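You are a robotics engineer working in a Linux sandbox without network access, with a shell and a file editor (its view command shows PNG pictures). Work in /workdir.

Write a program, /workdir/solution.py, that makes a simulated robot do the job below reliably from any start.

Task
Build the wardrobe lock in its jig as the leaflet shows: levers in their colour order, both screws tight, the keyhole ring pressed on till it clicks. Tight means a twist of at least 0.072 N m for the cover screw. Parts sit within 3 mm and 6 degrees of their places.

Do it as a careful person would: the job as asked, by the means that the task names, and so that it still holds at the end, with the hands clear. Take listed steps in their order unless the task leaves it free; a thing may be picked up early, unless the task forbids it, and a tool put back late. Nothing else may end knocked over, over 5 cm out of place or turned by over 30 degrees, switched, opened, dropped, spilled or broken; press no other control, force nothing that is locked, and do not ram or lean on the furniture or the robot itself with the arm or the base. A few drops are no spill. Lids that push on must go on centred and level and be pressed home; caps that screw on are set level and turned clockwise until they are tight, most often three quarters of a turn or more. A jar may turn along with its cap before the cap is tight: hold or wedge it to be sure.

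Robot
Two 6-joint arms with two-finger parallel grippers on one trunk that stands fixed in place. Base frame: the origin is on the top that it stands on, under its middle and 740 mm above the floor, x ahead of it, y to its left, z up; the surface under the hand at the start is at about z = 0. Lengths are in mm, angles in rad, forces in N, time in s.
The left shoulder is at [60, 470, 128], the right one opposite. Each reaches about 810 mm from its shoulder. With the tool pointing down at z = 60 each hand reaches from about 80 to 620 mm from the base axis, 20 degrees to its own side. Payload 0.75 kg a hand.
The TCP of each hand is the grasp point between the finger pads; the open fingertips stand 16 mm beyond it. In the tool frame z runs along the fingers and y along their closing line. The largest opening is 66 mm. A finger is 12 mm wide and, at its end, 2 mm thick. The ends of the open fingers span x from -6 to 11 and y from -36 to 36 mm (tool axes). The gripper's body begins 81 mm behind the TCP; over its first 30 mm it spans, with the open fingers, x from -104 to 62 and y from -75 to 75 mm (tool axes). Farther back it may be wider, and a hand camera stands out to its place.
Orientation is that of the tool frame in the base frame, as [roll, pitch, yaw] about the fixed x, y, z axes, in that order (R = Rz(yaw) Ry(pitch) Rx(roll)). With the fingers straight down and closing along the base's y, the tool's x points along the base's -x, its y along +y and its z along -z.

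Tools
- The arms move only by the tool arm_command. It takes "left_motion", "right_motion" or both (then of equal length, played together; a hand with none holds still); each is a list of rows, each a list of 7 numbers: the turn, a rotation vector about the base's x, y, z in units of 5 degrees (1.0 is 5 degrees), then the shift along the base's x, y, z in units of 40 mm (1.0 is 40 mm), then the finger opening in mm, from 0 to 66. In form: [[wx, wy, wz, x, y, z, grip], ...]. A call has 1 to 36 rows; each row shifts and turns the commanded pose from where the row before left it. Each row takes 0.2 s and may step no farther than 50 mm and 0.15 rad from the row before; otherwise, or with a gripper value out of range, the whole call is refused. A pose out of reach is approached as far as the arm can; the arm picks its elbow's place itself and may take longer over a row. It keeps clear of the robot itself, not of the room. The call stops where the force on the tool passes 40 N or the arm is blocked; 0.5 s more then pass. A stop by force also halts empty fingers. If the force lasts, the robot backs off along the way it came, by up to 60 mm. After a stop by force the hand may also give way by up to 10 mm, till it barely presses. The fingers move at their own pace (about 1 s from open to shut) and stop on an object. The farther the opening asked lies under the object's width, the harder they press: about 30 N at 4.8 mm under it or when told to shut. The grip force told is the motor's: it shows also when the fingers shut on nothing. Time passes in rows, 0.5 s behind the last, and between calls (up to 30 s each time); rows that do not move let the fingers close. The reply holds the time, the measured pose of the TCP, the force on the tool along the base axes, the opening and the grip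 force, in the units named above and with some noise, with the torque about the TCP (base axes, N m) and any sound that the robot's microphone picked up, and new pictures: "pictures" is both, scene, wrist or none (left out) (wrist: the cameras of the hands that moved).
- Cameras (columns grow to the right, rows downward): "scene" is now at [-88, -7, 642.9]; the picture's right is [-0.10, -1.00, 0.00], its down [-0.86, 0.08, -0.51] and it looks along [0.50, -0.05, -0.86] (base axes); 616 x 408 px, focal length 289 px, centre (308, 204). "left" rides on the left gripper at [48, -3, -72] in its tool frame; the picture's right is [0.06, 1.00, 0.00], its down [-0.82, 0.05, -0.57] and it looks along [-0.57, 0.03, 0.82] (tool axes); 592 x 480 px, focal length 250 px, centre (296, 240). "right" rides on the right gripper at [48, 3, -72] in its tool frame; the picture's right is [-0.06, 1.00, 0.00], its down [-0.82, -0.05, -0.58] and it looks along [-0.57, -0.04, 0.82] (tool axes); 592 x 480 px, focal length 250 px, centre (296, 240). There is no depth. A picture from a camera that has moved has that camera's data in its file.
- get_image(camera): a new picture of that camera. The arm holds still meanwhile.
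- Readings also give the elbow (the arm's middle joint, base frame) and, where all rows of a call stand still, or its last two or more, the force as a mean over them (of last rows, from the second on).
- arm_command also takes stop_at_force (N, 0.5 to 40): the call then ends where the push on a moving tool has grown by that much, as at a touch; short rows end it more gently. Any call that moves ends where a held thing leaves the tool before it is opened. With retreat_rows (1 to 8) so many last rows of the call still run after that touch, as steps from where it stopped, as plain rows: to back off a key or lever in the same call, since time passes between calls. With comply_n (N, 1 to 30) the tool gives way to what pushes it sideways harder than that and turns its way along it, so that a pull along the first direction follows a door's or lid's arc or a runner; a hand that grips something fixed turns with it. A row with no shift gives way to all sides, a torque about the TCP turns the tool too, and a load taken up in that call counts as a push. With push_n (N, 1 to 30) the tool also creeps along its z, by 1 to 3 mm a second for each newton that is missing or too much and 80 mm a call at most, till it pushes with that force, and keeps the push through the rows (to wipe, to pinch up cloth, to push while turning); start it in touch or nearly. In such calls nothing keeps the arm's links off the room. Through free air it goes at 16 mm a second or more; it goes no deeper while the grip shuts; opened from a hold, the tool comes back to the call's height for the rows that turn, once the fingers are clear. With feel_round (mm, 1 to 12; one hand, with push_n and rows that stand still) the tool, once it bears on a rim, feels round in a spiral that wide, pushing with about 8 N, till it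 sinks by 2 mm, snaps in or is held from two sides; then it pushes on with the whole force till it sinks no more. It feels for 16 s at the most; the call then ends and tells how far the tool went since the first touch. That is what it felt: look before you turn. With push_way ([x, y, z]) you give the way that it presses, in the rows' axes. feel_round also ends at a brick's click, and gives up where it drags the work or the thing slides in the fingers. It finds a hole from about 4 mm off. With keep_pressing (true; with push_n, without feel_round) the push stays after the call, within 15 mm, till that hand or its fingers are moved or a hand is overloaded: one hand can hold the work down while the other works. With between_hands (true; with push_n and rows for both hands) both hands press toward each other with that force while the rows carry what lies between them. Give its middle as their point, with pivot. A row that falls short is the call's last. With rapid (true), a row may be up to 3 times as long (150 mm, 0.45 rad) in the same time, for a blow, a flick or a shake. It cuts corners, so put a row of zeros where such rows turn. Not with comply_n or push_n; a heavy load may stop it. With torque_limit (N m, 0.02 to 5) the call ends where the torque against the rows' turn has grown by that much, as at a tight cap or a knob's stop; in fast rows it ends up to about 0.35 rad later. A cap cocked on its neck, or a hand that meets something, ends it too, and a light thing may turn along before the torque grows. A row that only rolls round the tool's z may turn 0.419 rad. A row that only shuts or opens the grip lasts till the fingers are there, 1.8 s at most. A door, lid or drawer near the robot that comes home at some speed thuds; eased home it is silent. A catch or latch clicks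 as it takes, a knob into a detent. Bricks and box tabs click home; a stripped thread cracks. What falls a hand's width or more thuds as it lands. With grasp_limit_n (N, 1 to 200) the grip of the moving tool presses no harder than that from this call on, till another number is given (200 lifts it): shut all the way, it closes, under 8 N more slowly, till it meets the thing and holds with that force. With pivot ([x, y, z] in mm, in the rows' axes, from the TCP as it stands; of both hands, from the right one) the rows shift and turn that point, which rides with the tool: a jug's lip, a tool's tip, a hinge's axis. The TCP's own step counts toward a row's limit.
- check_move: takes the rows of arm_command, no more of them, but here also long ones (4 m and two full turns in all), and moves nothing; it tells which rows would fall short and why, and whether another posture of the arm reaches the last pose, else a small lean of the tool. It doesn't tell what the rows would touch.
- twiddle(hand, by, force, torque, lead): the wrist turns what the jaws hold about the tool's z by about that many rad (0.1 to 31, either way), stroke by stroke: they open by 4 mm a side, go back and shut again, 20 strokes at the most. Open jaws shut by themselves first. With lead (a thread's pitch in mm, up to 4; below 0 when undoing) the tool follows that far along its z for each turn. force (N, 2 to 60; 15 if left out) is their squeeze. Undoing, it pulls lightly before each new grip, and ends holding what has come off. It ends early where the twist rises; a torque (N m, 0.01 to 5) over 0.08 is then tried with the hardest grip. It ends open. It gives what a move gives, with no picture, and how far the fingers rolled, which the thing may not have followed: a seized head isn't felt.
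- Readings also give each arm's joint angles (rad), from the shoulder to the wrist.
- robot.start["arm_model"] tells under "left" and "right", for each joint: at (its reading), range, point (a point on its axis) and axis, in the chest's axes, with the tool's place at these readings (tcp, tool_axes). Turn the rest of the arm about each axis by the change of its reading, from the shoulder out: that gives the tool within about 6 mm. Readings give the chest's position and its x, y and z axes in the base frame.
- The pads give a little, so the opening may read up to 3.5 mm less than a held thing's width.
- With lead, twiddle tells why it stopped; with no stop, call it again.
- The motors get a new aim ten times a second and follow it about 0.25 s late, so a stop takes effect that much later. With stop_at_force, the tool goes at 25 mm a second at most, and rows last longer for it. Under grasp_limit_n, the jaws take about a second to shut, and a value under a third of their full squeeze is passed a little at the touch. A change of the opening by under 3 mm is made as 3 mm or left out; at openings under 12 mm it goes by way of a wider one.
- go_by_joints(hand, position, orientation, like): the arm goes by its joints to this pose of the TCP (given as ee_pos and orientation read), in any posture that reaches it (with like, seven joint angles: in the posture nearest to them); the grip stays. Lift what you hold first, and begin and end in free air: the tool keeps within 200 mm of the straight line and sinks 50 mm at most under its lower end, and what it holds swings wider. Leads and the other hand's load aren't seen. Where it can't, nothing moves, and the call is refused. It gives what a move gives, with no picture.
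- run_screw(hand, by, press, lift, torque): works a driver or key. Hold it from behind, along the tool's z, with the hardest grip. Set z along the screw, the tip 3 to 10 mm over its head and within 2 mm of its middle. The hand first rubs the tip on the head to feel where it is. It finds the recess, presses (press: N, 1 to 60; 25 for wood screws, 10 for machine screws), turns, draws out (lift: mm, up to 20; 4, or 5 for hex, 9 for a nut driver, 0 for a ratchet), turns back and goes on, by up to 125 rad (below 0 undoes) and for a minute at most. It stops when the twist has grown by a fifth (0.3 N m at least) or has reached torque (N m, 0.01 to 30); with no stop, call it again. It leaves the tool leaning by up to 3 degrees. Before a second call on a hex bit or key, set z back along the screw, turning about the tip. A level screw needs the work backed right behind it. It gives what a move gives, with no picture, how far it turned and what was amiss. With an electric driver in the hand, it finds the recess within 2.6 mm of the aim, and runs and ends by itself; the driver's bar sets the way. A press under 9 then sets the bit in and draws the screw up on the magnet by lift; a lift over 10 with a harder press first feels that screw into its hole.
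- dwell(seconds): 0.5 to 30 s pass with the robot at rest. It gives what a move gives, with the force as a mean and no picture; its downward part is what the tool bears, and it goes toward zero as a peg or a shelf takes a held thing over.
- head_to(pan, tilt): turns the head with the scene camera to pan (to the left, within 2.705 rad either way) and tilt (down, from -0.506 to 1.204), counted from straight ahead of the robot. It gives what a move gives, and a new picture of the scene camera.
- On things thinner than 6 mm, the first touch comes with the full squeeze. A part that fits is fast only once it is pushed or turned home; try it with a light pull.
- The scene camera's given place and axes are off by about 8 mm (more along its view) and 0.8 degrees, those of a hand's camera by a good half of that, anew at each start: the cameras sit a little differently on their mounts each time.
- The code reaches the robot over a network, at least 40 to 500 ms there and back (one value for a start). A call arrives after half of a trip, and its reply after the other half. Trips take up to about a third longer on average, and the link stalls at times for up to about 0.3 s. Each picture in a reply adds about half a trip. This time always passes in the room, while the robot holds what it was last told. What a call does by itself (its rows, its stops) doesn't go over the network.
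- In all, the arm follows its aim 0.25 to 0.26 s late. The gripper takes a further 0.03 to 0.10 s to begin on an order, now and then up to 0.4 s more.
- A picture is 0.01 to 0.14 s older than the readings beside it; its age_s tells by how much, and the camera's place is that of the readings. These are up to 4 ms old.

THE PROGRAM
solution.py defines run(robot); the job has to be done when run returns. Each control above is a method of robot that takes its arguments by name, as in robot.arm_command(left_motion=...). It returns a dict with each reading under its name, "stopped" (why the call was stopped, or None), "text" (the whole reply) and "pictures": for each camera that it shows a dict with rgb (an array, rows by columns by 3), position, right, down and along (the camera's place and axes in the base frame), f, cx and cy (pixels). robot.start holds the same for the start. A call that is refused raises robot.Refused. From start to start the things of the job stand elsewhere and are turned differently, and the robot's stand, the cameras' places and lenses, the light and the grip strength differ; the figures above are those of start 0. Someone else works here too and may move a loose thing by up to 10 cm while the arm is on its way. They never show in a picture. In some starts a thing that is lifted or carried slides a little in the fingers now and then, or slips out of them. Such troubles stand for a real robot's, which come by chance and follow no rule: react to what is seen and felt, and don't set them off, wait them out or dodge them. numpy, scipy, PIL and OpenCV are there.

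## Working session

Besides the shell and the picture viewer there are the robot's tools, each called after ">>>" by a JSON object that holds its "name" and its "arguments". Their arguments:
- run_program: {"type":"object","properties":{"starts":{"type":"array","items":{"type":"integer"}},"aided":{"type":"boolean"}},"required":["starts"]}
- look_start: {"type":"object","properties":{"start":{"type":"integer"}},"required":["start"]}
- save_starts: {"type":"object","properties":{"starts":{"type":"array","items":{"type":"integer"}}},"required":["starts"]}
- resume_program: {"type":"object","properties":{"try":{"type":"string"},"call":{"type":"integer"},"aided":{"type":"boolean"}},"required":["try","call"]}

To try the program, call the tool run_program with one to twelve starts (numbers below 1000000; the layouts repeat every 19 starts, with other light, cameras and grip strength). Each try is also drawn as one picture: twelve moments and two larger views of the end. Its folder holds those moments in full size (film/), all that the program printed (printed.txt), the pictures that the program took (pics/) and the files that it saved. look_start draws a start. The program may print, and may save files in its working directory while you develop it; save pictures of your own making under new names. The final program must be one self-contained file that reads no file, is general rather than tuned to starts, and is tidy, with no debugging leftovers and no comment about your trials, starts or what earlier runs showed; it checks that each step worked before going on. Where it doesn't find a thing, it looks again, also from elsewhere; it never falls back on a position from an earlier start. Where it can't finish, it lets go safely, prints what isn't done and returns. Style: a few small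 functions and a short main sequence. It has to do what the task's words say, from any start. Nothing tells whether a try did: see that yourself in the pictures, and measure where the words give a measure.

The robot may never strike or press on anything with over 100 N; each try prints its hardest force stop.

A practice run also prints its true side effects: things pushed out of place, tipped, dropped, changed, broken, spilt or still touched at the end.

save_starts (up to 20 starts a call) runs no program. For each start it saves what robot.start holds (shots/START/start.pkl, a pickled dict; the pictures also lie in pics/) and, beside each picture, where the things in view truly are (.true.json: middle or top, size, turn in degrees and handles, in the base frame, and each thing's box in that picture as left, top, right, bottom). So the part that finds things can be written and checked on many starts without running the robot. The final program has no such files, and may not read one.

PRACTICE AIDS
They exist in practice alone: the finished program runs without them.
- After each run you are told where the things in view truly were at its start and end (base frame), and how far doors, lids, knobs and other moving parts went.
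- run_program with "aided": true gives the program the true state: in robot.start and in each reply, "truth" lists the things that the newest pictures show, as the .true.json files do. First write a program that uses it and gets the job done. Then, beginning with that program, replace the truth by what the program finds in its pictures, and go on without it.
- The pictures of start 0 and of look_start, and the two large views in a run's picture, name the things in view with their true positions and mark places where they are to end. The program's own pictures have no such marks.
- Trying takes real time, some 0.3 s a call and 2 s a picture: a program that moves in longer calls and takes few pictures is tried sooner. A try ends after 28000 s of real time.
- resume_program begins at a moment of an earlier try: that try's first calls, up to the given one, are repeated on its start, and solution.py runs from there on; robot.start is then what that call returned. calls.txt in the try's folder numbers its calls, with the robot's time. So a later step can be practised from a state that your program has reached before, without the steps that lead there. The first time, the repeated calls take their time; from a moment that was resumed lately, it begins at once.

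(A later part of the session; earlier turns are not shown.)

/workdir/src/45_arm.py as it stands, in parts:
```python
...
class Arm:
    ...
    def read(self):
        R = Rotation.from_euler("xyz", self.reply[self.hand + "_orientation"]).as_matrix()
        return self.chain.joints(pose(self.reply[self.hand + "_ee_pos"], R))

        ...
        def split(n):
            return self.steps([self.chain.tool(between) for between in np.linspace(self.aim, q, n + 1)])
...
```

View /workdir/v/a.png

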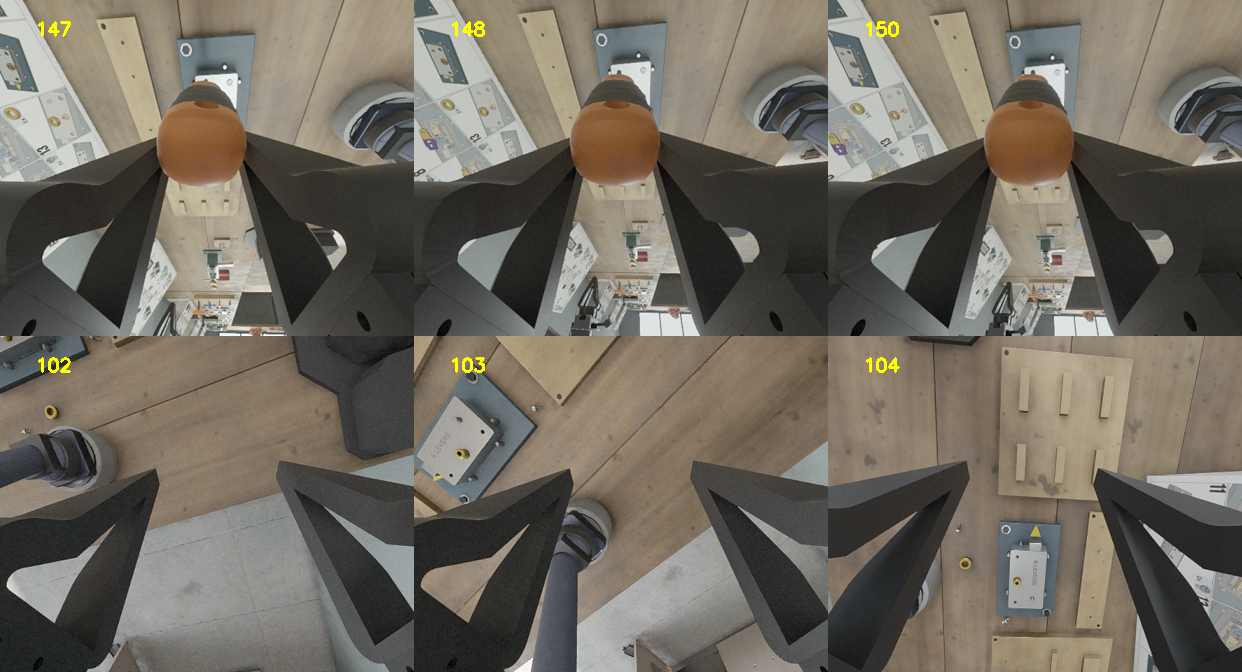

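```bash
cd /workdir && cat > tscr.py <<'E'
import glob,re,sys,numpy as np
num=lambda s:[float(x) for x in re.findall(r'-?\d+\.?\d*',s)]
for run in sorted(sum((glob.glob('runs/'+a+'*') for a in sys.argv[1:]),[])):
    N=open(run+'/notes.txt').read().split('\n'); cur=None; which=1; on=False
    for i,l in enumerate(N):
        w=l.split()
        if len(w)<2: continue
        if 'done cover secured' in l: on=True
        if 'done first screw wall' in l: which=2
        if 'done second screw wall' in l: which=1
        if not on: continue
        if w[1]=='plan': plan=w[2][0]+w[4].split('.')[0]
        if w[1]=='held':
            t=[x for x in eval(l[l.index('[(['):]) if x[0][2]>25] if '[([' in l else []
            held=t[0][2] if t else None
        if w[1]=='touch':
            if cur is None: cur=dict(plan=plan,held=held,tr=[],call=w[0].split('/')[0])
            cur['tr'].append([float(w[3])]); 
        if w[1]=='part': cur['tr'][-1].append(num(l[l.index('['):]))
        if cur and (w[1]=='relay' or w[1]=='seated' or 'left the tool' in l):
            res='relay' if w[1]=='relay' else 'slip'
            if w[1]=='seated':
                t=[x for x in eval(l[l.index('[(['):]) if x[0][2]>25] if '[([' in l else []
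                bad=[x for x in t if x[0][2]!=37 or x[2]>3]
                res='OK' if not bad and t else 'BAD%s'%[(x[0][2],x[2]) for x in bad]
            print(run[7+5:],which,cur['call'],cur['plan'],'t%s'%cur['held'],res,'h',[t[0] for t in cur['tr']],' '.join('%.0f,%.0f:%.1f'%tuple(p) for p in cur['tr'][-1][1:][-4:])); cur=None
E
python tscr.py 074 072 | sed 's/, /,/g'
```

```text
rt19 1 498 r-60 t1 OK h [4.85] 0,-2:0.2 2,0:2.1 2,-1:2.3 3,1:5.2
rt19 1 566 r-0 t1 OK h [2.92,3.01] 1,-3:0.5 1,1:2.5 -0,-0:5.7
rt19 2 709 r40 t0 OK h [3.47] -2,-2:0.0 0,4:0.4 0,-1:3.4
rt19 1 853 r-0 t13 relay h [5.69,8.93] 0,0:1.3 0,-0:1.3 1,1:1.5 0,-0:1.4
rt22 1 496 r40 t4 OK h [4.68] -2,-3:-0.0 -1,1:2.5 -1,-0:5.7
rt22 2 582 r40 t0 OK h [4.94] -1,2:0.1 -0,-3:0.2 0,-1:2.6 0,0:5.3
rt23 1 466 l45 t1 OK h [3.92] -1,-2:0.0 0,-0:2.1 0,-0:5.4
rt23 2 578 l40 t1 BAD[(38,63)] h [4.24,3.34] -1,-3:0.5 -0,2:0.6 6,-0:5.3
rt23 2 661 l40 t3 OK h [5.41] -2,3:0.1 -1,-1:2.5 -1,2:2.3 0,1:5.4
rt24 1 457 r45 t7 OK h [4.61] -2,-3:0.0 -0,2:0.5 0,0:2.7 -0,-0:5.6
rt24 2 556 l40 t4 OK h [6.73] -2,-2:0.1 -2,2:2.2 -1,-1:5.2
rt27 1 577 r40 t2 OK h [4.92] -2,-4:-0.0 -1,0:2.2 0,-0:4.9
rt27 2 641 r40 t0 relay h [3.42,3.34] 2,-2:2.4 2,1:2.3 2,-2:2.1 3,4:2.3
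rt27 2 775 r40 t0 BAD[(38,62)] h [5.94] -2,-2:-0.0 1,1:1.3 2,-0:2.5 2,0:4.3
rt27 2 825 r40 t0 relay h [4.64,4.31,3.84,3.22] 4,-2:3.8 5,1:3.8 5,-2:3.7 6,2:3.8
rt27 2 1031 r40 t0 OK h [6.96] -2,-3:-0.0 -1,3:0.3 -1,-2:2.4 -0,1:5.8
rt32 1 593 r45 t3 OK h [3.71,3.67] -1,3:0.3 -0,-0:2.4 0,1:2.2 0,-1:4.6
rt32 2 696 l50 t2 OK h [6.27] -3,-2:0.0 -2,2:3.8
rt33 1 498 r40 t6 BAD[(37,25)] h [4.42,3.81] 0,3:0.9 2,-3:1.0 3,1:2.0 4,-1:4.2
rt33 1 595 l40 t10 BAD[(38,25)] h [2.73] -4,-3:1.6 -2,-1:4.6
rt33 1 639 r-0 t2 relay h [4.67,4.03] -0,-0:2.4 -0,0:2.4 -2,-2:2.6 -0,-0:2.7
rt33 1 775 r-0 t2 OK h [4.52,4.03,3.64,3.54] 1,1:1.1 0,-0:2.9 0,0:3.0 -1,-1:5.0
rt33 1 930 r-0 t8 OK h [5.77] -1,-1:1.1 1,0:7.7
rt33 2 995 l45 t4 OK h [4.68] -2,-2:0.0 -2,3:0.2 -1,-2:0.4 -0,1:4.8
rt20 1 523 l10 t59 BAD[(38,79)] h [-2.77] -0,-2:9.5
rt20 2 628 r-50 t79 BAD[(38,78)] h [4.4,3.6] -1,-4:0.6 -1,1:2.6 -0,-1:5.3
rt20 1 792 l45 t14 BAD[(39,76)] h [2.16] -2,-3:1.4 -1,-1:2.4 0,-0:3.1 1,1:4.6
rt20 1 852 r40 t3 slip h [4.28] -1,-3:0.1 -1,0:1.9
rt24 1 462 l40 t4 OK h [7.06] -0,-2:0.1 -0,-0:5.0
rt24 2 532 r45 t0 slip h [5.26] -1,-4:-0.0 -1,1:2.1
rt25 1 524 l40 t5 BAD[(38,64)] h [3.67] 1,3:0.3 -0,-4:0.8 2,-2:1.7 3,-1:3.8
rt25 1 588 r40 t2 OK h [5.95] -2,-3:0.0 -1,-0:5.5
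rt25 2 649 l45 t2 OK h [6.39,5.9] -1,-2:0.2 -1,1:2.4 -1,-1:2.3 0,0:6.0
rt26 1 618 r50 t1 OK h [2.9] -2,-3:0.6 -0,2:2.9 1,1:4.5
rt26 2 688 l45 t0 OK h [3.09] -2,-3:0.4 -2,1:2.4 -1,-2:5.1
rt30 1 457 l40 t2 OK h [4.2] -0,-2:0.2 -0,-1:5.2
rt30 2 541 r45 t0 OK h [5.78] -1,-3:0.0 -1,3:-0.1 1,-1:2.1 0,1:5.2
rt31 1 666 l45 t2 BAD[(42,0)] h [7.58] -4,-3:3.5
rt31 1 702 r-0 t4 BAD[(38,46)] h [2.34,2.24] 0,1:1.3 -1,-0:1.3 1,1:1.3 -2,-2:3.4
rt31 1 821 r40 t5 OK h [4.01,3.4] -1,-2:0.4 1,2:0.6 0,1:5.9
rt31 2 922 r50 t0 OK h [4.34] -3,-3:-0.0 -2,5:2.0 -1,-0:5.8
rt35 1 793 r45 t3 BAD[(38,64)] h [4.44] -2,-3:0.0 0,2:0.7 1,-2:3.4
rt35 1 848 r40 t3 BAD[(38,63)] h [4.04] -2,-3:0.0 -2,1:2.5 -1,-2:3.1 -1,1:6.3
rt35 1 903 r40 t3 BAD[(38,74)] h [7.35,6.87] -0,-2:0.4 1,2:5.3
rt35 1 983 l40 t5 OK h [6.14] -0,-2:-0.0 -0,-1:5.7
rt35 2 1040 r40 t3 OK h [6.77] -1,-2:0.2 -2,1:2.5 -1,0:5.9
rt37 1 541 r40 t2 BAD[(38,37)] h [2.73] -0,-3:0.9 6,0:6.1
rt37 1 589 r40 t5 BAD[(38,46)] h [5.3] -2,-2:-0.0 2,1:1.4 6,-1:6.6
rt37 1 646 r40 t7 BAD[(37,25)] h [4.01] -3,-3:-0.0 2,1:4.8
rt37 1 694 r40 t17 BAD[(38,63)] h [6.98] -1,2:0.4 -3,-0:1.8 -4,0:2.7 -7,-1:5.4
rt37 1 763 l40 t2 OK h [4.29] -0,-2:0.1 -1,1:5.2
rt37 2 832 l45 t0 OK h [4.01] -2,4:0.1 -1,-1:2.3 0,2:2.6 1,-0:4.0
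```

```bash
cd /workdir && ls && wc -l src/*.py && cat build.sh && cat src/00_head.py src/10_geometry.py
```

```text
arm0.py
arm1.py
base0.py
build.sh
cases.py
dev.py
drops.py
ds.py
dump.py
exp.py
exp0.py
exp_full_tail.py
exp_reduced.py
fit_bolt.py
fit_case.py
fit_driver.py
fit_finger.py
fit_lever.py
fit_screw.py
gt.pkl
gt.py
hooks.py
jq.py
kin0.py
last.sh
lim.py
mont.py
mv.py
n.sh
names.py
odd.py
pics
plot.py
res.py
runs
s.sh
shots
solution.py
src
src_ctx10
src_ctx11
src_ctx12
src_ctx13
src_ctx5
src_ctx6
src_ctx7
src_ctx8
src_ctx9
start0
sub.py
t.py
t2.py
tdriver.py
tdrv.py
tints.pkl
tipxy.py
tp.py
tplan.py
tr.py
trec.py
tsc.py
tscr.py
tscrew.py
tscrew2.py
tseat.py
up.py
v
    23 src/00_head.py
    47 src/10_geometry.py
   111 src/20_shape.py
    30 src/22_loft.py
    70 src/25_parts.py
   107 src/27_catalog.py
   176 src/30_view.py
    48 src/32_search.py
    57 src/35_fingers.py
    59 src/40_kin.py
   242 src/45_arm.py
   126 src/50_bench.py
   109 src/55_calibrate.py
   192 src/60_find.py
    80 src/65_plan.py
   308 src/70_handle.py
    63 src/80_driver.py
   163 src/85_fasten.py
    51 src/90_main.py
  2062 total
#!/bin/bash
# build.sh [extra files...]
cd /workdir; cat src/*.py "$@" > solution.py; python -c "import ast;ast.parse(open('/workdir/solution.py').read())"; wc -l solution.py
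"""Builds the six-lever wardrobe lock in its jig.

Every part is found by fitting its edges to the hand cameras' pictures. The jig is the
world's reference: seeing it calibrates each arm, and every part is steered onto its
seat by measuring the held part and the jig in the same picture.
Lengths are in mm. Poses are 4x4 matrices.
"""
from contextlib import suppress
from copy import copy
from dataclasses import dataclass, replace
from functools import cache, cached_property
from itertools import product
from types import SimpleNamespace

import cv2
import numpy as np
from scipy.interpolate import PchipInterpolator
from scipy.optimize import least_squares
from scipy.spatial.transform import Rotation

inv = np.linalg.inv
norm = np.linalg.norm
rad = np.radians


# ---------------------------------------------------------------- poses

def pose(p=(0, 0, 0), R=np.eye(3)):
    T = np.eye(4)
    T[:3, :3], T[:3, 3] = R, p
    return T


def shift(x=0.0, y=0.0, z=0.0):
    return pose((x, y, z))


def turn(axis, degrees):
    """Turn about 'x', 'y', 'z' or a unit vector."""
    axis = np.eye(3)["xyz".index(axis)] if isinstance(axis, str) else np.asarray(axis)
    return pose(R=cv2.Rodrigues(axis * rad(degrees))[0])


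def from_twist(x):
    return pose(x[:3], cv2.Rodrigues(np.array(x[3:], float))[0])


def to_twist(T):
    return np.r_[T[:3, 3], Rotation.from_matrix(T[:3, :3]).as_rotvec()]


def apply(T, points):
    return np.asarray(points, float) @ T[:3, :3].T + T[:3, 3]


def unit(v):
    return v / np.maximum(norm(v, axis=-1, keepdims=True), 1e-9)


def yaw_of(T):
    return np.degrees(np.arctan2(T[1, 0], T[0, 0]))


def tilt_of(T):
    return np.degrees(np.arccos(np.clip(T[2, 2], -1, 1)))


def spread(xy, z, tilt, yaw):
    """Standard deviations of a pose, from mm and degrees."""
    return np.array([xy, xy, z, rad(tilt), rad(tilt), rad(yaw)])
```

```bash
cd /workdir && cat src/45_arm.py src/50_bench.py
```

```text
# ---------------------------------------------------------------- the arms

LOW = np.array([-0.9, -0.3, 0.5, -1.4, 0.3, -2.93])
HIGH = np.array([2.3, 1.12, 2.9, 1.4, 2.05, 2.93])
WIND_UP = np.array([0.012, 0.02, 0, 0.015, 0, 0.015])  # loads the joints that hardly turn on the way down
SLACK = np.array([0.005, 0.028, 0.018, 0.008, 0.011, 0.008])  # what friction swallows when a joint turns back
STIFFNESS = np.array([150, 260, 300, 57, 85, 50])  # N m / rad
OPEN = 66


class Unfinished(Exception):
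    """The job cannot be taken further."""


class Slipped(Exception):
    """A held thing has left the fingers. The arguments are the arm and the thing's last pose."""


def within_reach(q):
    return bool((q > LOW).all() and (q < HIGH).all())


def raised(T, z):
    return shift(z=z) @ T


def backed(T, z):
    """The tool's pose raised by z. If its closing line is steep, it is drawn back along the pads."""
    closing = T[:3, 1] * (0.26 < abs(T[2, 1]) < 0.85)
    way = (0, 0, 1) - closing * closing[2]
    return pose(z * way / way[2]) @ T


class Arm:
    """One arm. Joint angles are as the motors read them; poses are true ones, once calibrated."""

    def __init__(self, robot, hand):
        self.robot, self.hand, self.reply, self.clicked = robot, hand, robot.start, False
        self.chain, self.offsets, self.opening = Chain(robot.start, hand), np.zeros(6), OPEN
        self.back = np.ones(6)  # the way that each joint would turn to undo the last descent
        self.held = None  # the pose of the held thing in the tool's frame
        self.facing = DOWN  # the tool's orientation as commanded, from which the soft joints stay some degrees away
        self.aim, self.picture = self.read, robot.start["pictures"][hand]
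        self.mount = inv(self.tool) @ View(self.picture).camera
        self.home = self.joints(shift(380, -420 * self.chain.sense, 230) @ DOWN)

    @property
    def read(self):
        R = Rotation.from_euler("xyz", self.reply[self.hand + "_orientation"]).as_matrix()
        return self.chain.joints(pose(self.reply[self.hand + "_ee_pos"], R))

    @property
    def tool(self):
        return self.tool_at(self.read)

    @property
    def width(self):
        return self.reply[self.hand + "_width"]

    @property
    def twist(self):
        """The torque against a clockwise turn of the hand."""
        return -self.chain.tool(self.read)[:3, 2] @ self.reply[self.hand + "_wrist_torque"]

    def tool_at(self, q):
        return self.chain.tool(q + self.offsets)

    def joints(self, T):
        return self.chain.joints(T) - self.offsets

    def steps(self, poses):
        """The rows from each of the poses to the next."""
        return [np.r_[to_twist(b @ inv(a))[3:] / rad(5), (b - a)[:3, 3] / 40, self.opening].tolist() for a, b in zip(poses, poses[1:])]

    def rows(self, q, count=None):
        """Rows that take the aim to the joint angles q."""
        def split(n):
            return self.steps([self.chain.tool(between) for between in np.linspace(self.aim, q, n + 1)])
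        longest = norm(np.array(split(6))[:, :6].reshape(6, 2, 3), axis=2).max(0)
        rows, self.aim = split(max(count or 1, int(6 * (longest / (1.55, 0.9)).max()) + 1)), np.array(q)
        return rows

    def rest(self, count=1):
        return [[0.0] * 6 + [self.opening]] * count

    def send(self, rows, **options):
        """Play the rows. False if they were cut short; the aim is then where the arm stands."""
        for row in rows:
            self.facing = from_twist(np.r_[0, 0, 0, row[:3]] * rad(5)) @ self.facing
        for first in range(0, len(rows), 36):
            self.reply = self.robot.arm_command(**{self.hand + "_motion": rows[first:first + 36]}, **options)
            self.clicked |= any("heard" in line and ("snap" in line or "click" in line) for line in self.reply["text"].split("\n"))
            if self.reply["stopped"] or "out of reach" in self.reply["text"]:
                self.aim = self.read
                if self.held is not None and "left the tool" in self.reply["text"]:
                    last, self.held = self.tool @ self.held, None
                    raise Slipped(self, last)
                return False
        return True

    def admits(self, T, opening):
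        """Whether the robot would let the tool down to T, and a little round it, without meeting itself."""
        way = [backed(T, 40)] + [shift(x, y) @ T for x, y in arc(0, 0, 3)[:-1:4]]
        rows = [row[:6] + [opening] for row in self.steps([self.chain.tool(q) for q in [self.aim, *map(self.joints, way)]])]
        return "robot's body" not in self.robot.check_move(**{self.hand + "_motion": rows})["text"]

    def grip(self, opening):
        self.opening = float(np.clip(opening, 0, OPEN))
        self.send(self.rest(2))

    def look(self):
        self.picture = self.robot.get_image(camera=self.hand)["pictures"][self.hand]
        return self.view()

    def view(self):
        view = View(self.picture, self.tool @ self.mount)
        view.arm, view.tool = self, self.tool
        mask_fingers(view, view.tool, self.width)
        return view

    def above(self, T, z):
        """The joint angles that hold the tool z above T. With a long tool the arm is too stretched for any joint but the shoulder to do that."""
        if self.held is None or self.held[2, 3] < 150 or self.joints(T)[2] > 1.7:
            return self.joints(backed(T, z))
        return self.joints(T) - np.array([0, 1, 0.01, 0, 0, 0]) * z / norm((T[:3, 3] - self.chain.shoulder)[:2])

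    def descent(self, T, rise):
        """Rows that come down on T from above, with every joint loaded the way it will go on."""
        top, middle, end = (self.above(T, z) for z in (rise, 0.55 * rise, 0))
        self.back = np.where(middle > end - 1e-6, 1, -1)
        top += self.back * np.maximum(WIND_UP, 1.8 * SLACK - np.abs(top - end))
        return self.rows(top, 2) + self.rest() + self.rows(middle, 2) + self.rows(end, 4)

    def settle(self, T, points=(TIP,), tolerance=0.6, rise=32):
        """Come down on T again and again until the points (in the tool's frame) are on their places."""
        for attempt in range(6):
            if not self.send(self.descent(T, rise)):
                return False
            miss = apply(self.tool, points) - apply(T, points)
            aside = norm(miss[:, :2], axis=1).max()
            if aside < tolerance * (1 + 0.15 * attempt) and -4 < miss[0, 2] < 6 or attempt and aside > 6:
                break
            self.aim += (self.read - self.aim) * max(1 / (attempt + 1.3), 0.4)
        note('  settle', attempt + 1, miss[0])  #D
        self.aim = self.read
        return aside < 6

    def circle(self, radius):
        """Rows that swing the fingertips once round a circle by the wrist alone."""
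        start, middle = self.aim, self.aim + SLACK * self.back * (0, 0, 0, 0.5, 0.5, 0)
        turns = [np.array([0, 0, 0, a, b, 0]) / self.chain.hand for a, b in arc(0, 0, radius)[::2]]
        return sum((self.rows(middle + turned) for turned in turns), []) + self.rows(start)

    def lower(self, T, free=0, search=False):
        """Go straight down to T's height, stepwise from free mm above it, or until the hand is held up.

        With search, a hand that is held up circles ever wider for a way in. Returns the height that is left.
        """
        left, lag, circles = self.tool[2, 3] - T[2, 3], 0, 0
        trace = [left]  #D
        while left > 0.8 and (circles < 5 if search else lag < 3.5):
            step = max(left - free, np.clip(left, 1.6, 2.5)) if lag < 1 else 2 if lag < 3.5 else 0.6
            rows = self.rows(self.above(self.tool_at(self.aim), -step), int(step / 4) + 1)
            circles = (circles + 1) * (search and lag > 2)
            if not self.send(rows + (self.circle(0.7 + 0.7 * circles) if circles else [])):
                return self.tool[2, 3] - T[2, 3]
            before, left, free = left, self.tool[2, 3] - T[2, 3], np.inf
            borne = self.reply[self.hand + "_contact_force"][2]
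            lag = max(0, lag + 0.65 * min(step, 2.5) - (before - left), (borne - 11) / 3)
            trace.append(left)  #D
        note('   down', trace)  #D
        return left

    def touch(self, floor):
        """Go down in small steps, to the height floor at most, until the hand bears lightly on something. Returns its height."""
        above = np.inf
        while floor < self.tool[2, 3] < above - 0.7:
            above = self.tool[2, 3]
            self.send(self.rows(self.joints(raised(self.tool, min(-2.4, floor + 5 - above))), 2))
        return self.tool[2, 3]

    def scrape(self, by, point):
        """Draw the point (in the tool's frame) along by the wrist alone, bit by bit. True as soon as it sinks."""
        start = apply(self.tool, point)
        places, axes, _ = self.chain.frames(self.read + self.offsets)
        turns = np.linalg.pinv(np.cross(axes, start - places)[3:5].T) @ unit(by)
        for _ in range(int(norm(by)) + 5):
            self.send(self.rows(self.aim + np.r_[0, 0, 0, turns, 0]))
            moved = apply(self.tool, point) - start
            if moved[2] < -0.8 or moved @ by > by @ by:
                break
        note('   scraped', moved)  #D
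        return moved[2] < -0.8

    def load(self, force, point=TIP):
        """The lead of the aim that makes the point (in the tool's frame) bear straight down with that force."""
        places, axes, tool = self.chain.frames(self.read + self.offsets)
        return (np.cross(apply(tool, point) - places, (0, 0, -force / 1000)) * axes).sum(1) / STIFFNESS

    def bear(self, force, point):
        """Let the point (in the tool's frame) bear down with that force until it sinks no more. Returns the tool's height."""
        for _ in range(4):
            above = self.tool[2, 3]
            self.send(self.rows(self.read + self.load(force, point)))
            if self.tool[2, 3] > above - 0.5:
                break
        return self.tool[2, 3]

    def restate(self):
        """Command the pose that the arm has, since a move that is cut short leaves the command unknown."""
        names = dict(position="_ee_pos", orientation="_orientation", like="_joint angles")
        here, q = {name: self.reply[self.hand + reading] for name, reading in names.items()}, self.read
        with suppress(self.robot.Refused):
            self.reply = self.robot.go_by_joints(hand=self.hand, **here)
            self.aim, self.facing = q, pose((0, 0, 0), self.chain.tool(q)[:3, :3])
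            note('  restated', (self.read - q) * 1000)  #D

    def roll(self, by, point=(0, 0, 0), rapid=False):
        """Turn the hand clockwise by that many rad, about the line from the wrist to the point."""
        axis = unit(np.add(point, (0, 0, self.chain.hand)))
        turns = [pose(point) @ from_twist(np.r_[0, 0, 0, axis * angle]) @ inv(pose(point))
                 for angle in np.linspace(0, by, int(abs(by) / (0.35 if rapid else 0.135)) + 2)]
        self.aim = self.chain.joints(self.chain.tool(self.aim) @ turns[-1])
        return self.send(self.steps(self.facing @ turns), rapid=rapid)

    def slack(self, share):
        """The lead of the aim that takes up so much of the joints' friction on the way up."""
        way = np.tanh((self.above(self.tool, 10) - self.read) / 0.003)
        return share * SLACK * way + (1 - way ** 2) * (self.aim - self.read)

    def rest_on_friction(self):
        """Stop pulling downward, so that a jolt does not let the hand sink."""
        self.send(self.rows(self.read + self.slack(0.5)))

    def lift(self, height=32):
        """Go straight up, taking up the joints' slack first."""
        tool, lead, rows = self.tool, self.slack(1), []
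        for z in np.linspace(0, height, 5):
            rows += self.rows(np.clip(self.above(tool, z) + lead, LOW - 0.1, HIGH + 0.08))
        return self.send(rows)


# ---------------------------------------------------------------- the bench and the ways over it

TRAVEL_HEIGHT = 90
JIG_TOP = 12
WALLS = (420, 585)  # the free room behind the jig's middle and to its right
APPROACH, RELEASE = 9, 4  # how much wider than a part the fingers open to take it and to let it go
SQUEEZE = 8  # how much narrower they are told to close: the full force, but no crushing of a part that tips
RELAY = 8  # the cost of setting a part down on its way
# Balls round the hand in the tool's frame: x, y, z, radius.
BODY = np.array([(-86, 0, -99, 24), (-86, 0, -125, 24), (-50, 0, -110, 28), (46, 0, -80, 20), (0, 0, -112, 32),
                 (0, 58, -99, 22), (0, -58, -99, 22), (0, 0, -150, 40), (0, 0, -200, 45),
                 (0, 35, -50, 26), (0, -35, -50, 26), (3, 30, 5, 10), (3, -30, 5, 10)])


class Bench:
    """What is known of the workplace."""

    def __init__(self, robot):
        self.robot, self.arms = robot, [Arm(robot, hand) for hand in ("right", "left")]
        self.jig, self.dice = shift(x=250), np.random.default_rng(0)
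        self.views, self.lock_views = [], []  # the latest of the table, and of the lock as it should be
        self.built = {}  # the parts in the lock, with their poses in the jig's frame
        self.driver_home = None  # where the driver lay, and how it was held, when it was first taken for use
        self.leaflets = np.array([(1e4, 0.0)])  # points along the feet of the leaflets, which lean back

    def solids(self, jig=None):
        """The shapes and poses of the jig and of the parts in it."""
        jig = self.jig if jig is None else jig
        return [(JIG, jig)] + [(part.shape, jig @ T) for part, T in self.built.items()]

    def obstacles(self):
        return self.solids() + [(TRAYS, self.jig)]

    def before_leaflets(self, spots):
        nearest = np.abs(self.leaflets[:, 1] - spots[..., 1:2].astype("f4")).argmin(-1)
        return spots[..., 0] < self.leaflets[nearest, 0] + 5

    def room(self, arm, q):
        """How far the arm stays from the walls, the leaflets, the mast, its own stand and the things on the table."""
        places, _, tool = arm.chain.frames(q + arm.offsets)
        balls = np.vstack([apply(tool, BODY[:, :3]), np.linspace(places[3], places[2], 4)])
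        (x, y, z), radius = balls.T, np.r_[BODY[:, 3], 40, 40, 45, 55]
        ahead = (self.leaflets[:, :1] + 0.35 * z - x).clip(0) * 0.94
        leaflet = np.sqrt(ahead ** 2 + (self.leaflets[:, 1:] - y) ** 2 + (z - 270).clip(0) ** 2).min(0)
        walls = np.minimum(WALLS[0] + self.jig[0, 3] - x, WALLS[1] - self.jig[1, 3] + y)
        mast = np.hypot(x, y) - np.where(z < 75, 45, 25)
        stand = np.maximum(np.hypot(x - places[0, 0], y - places[0, 1]) - 100, z - 170)
        lock = norm((np.abs(apply(inv(self.jig), balls)) - (60, 29, 28)).clip(0), axis=1)
        table = np.where(np.r_[BODY[:, 2] < -60, [True] * 4], np.minimum(lock, z - np.where(x < self.jig[0, 3] - 70, 11, 22)), 1e3)
        return (np.min([walls, leaflet, mast, stand, table], 0) - radius).min()

    def aloft(self, arm, q):
        """Joint angles over q with the fingertips at the height of travel."""
        tool = arm.tool_at(q)
        tool = raised(tool, max(0, TRAVEL_HEIGHT - apply(tool, TIP)[2]))
        inward = unit((arm.chain.shoulder - tool[:3, 3]) * (1, 1, 0))
        for step in (0, 10, -10, 20, -20, 35, -35, 50, -50):
            if within_reach(above := arm.joints(pose(step * inward) @ tool)):
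                return above
        return np.clip(arm.joints(tool), LOW, HIGH)

    def way(self, arm, q):
        """Joint waypoints to q at the height of travel, round the leaflets and the mast."""
        start, end = self.aloft(arm, arm.aim), self.aloft(arm, q)
        inner = arm.joints(shift(270, -200 * arm.chain.sense, 170) @ DOWN)
        middle = self.aloft(arm, (start + end) / 2)
        corners = [np.r_[inner[:5], roll] for roll in (start[5], end[5])]
        enough = min(25, self.room(arm, start) - 3, self.room(arm, end) - 3)
        for via in ([middle], corners[:1], corners[1:], corners):
            way = [start, *via, end]
            if all(self.room(arm, between) > enough for a, b in zip(way, way[1:]) for between in np.linspace(a, b, 9)):
                break
        return way

    def clear(self, but=None):
        """Send the arms home, all but one."""
        for arm in self.arms:
            if arm is not but and np.abs(arm.aim - arm.home).max() > 0.15:
                arm.send(sum((arm.rows(q) for q in self.way(arm, arm.home)), []))

    def go(self, arm, T):
        """Travel to T and come down on it. False if the move was cut short."""
        self.clear(but=arm)
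        top = arm.joints(backed(T, 32))
        near = norm(arm.tool[:2, 3] - T[:2, 3]) < 12 and np.abs(top - arm.aim)[3:].max() < 0.25
        rows = sum((arm.rows(q) for q in ([] if near else self.way(arm, top))), [])
        if not arm.send(rows + arm.descent(T, 32) + arm.rest()):
            return False
        arm.aim = arm.read
        return True

    def view_from(self, arm, T):
        arm.opening = OPEN
        self.go(arm, T)
        return arm.look()

    def view_again(self, before):
        """A view from where an earlier one was taken, which marks what has changed."""
        before.arm.opening = OPEN
        self.go(before.arm, before.tool)
        before.arm.settle(before.tool, tolerance=2)
        view = before.arm.look()
        view.compare(before)
        note(' again', before.index, view.fresh.sum())  #D
        return view

    def strain(self, arm, T, rise=32):
        """A cost for working at T: infinite if the arm cannot, high if it is cramped there."""
        low, high = arm.joints(T), arm.joints(backed(T, rise))
        if not (within_reach(low) and within_reach(high)):
            return np.inf
        room = self.room(arm, low)
        stretch = max(0, 0.95 - high[2]) ** 2 * 8 + max(0, -0.1 - high[1]) * 6 + 0.03 * low[5] ** 2
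        return np.inf if room < 0 else stretch + 6 * np.exp(-room / 10)

    def viewpoints(self, arm, target, distance):
        """Tool poses that show the target clear of the fingers, each with a cost."""
        ray = arm.mount[:3, :3] @ unit(np.array([0, -0.42, 1]))
        for yaw in range(-180, 180, 15):
            for pitch in (-25, -11, 5, 20, 35):
                T = turn("z", yaw) @ turn("y", -pitch) @ DOWN
                T[:3, 3] = target - T[:3, :3] @ (arm.mount[:3, 3] + ray * distance)
                if apply(T, TIP)[2] > 54 and np.isfinite(cost := self.strain(arm, T)):
                    yield cost + 4 * (1 + T[2, :3] @ ray), T
```

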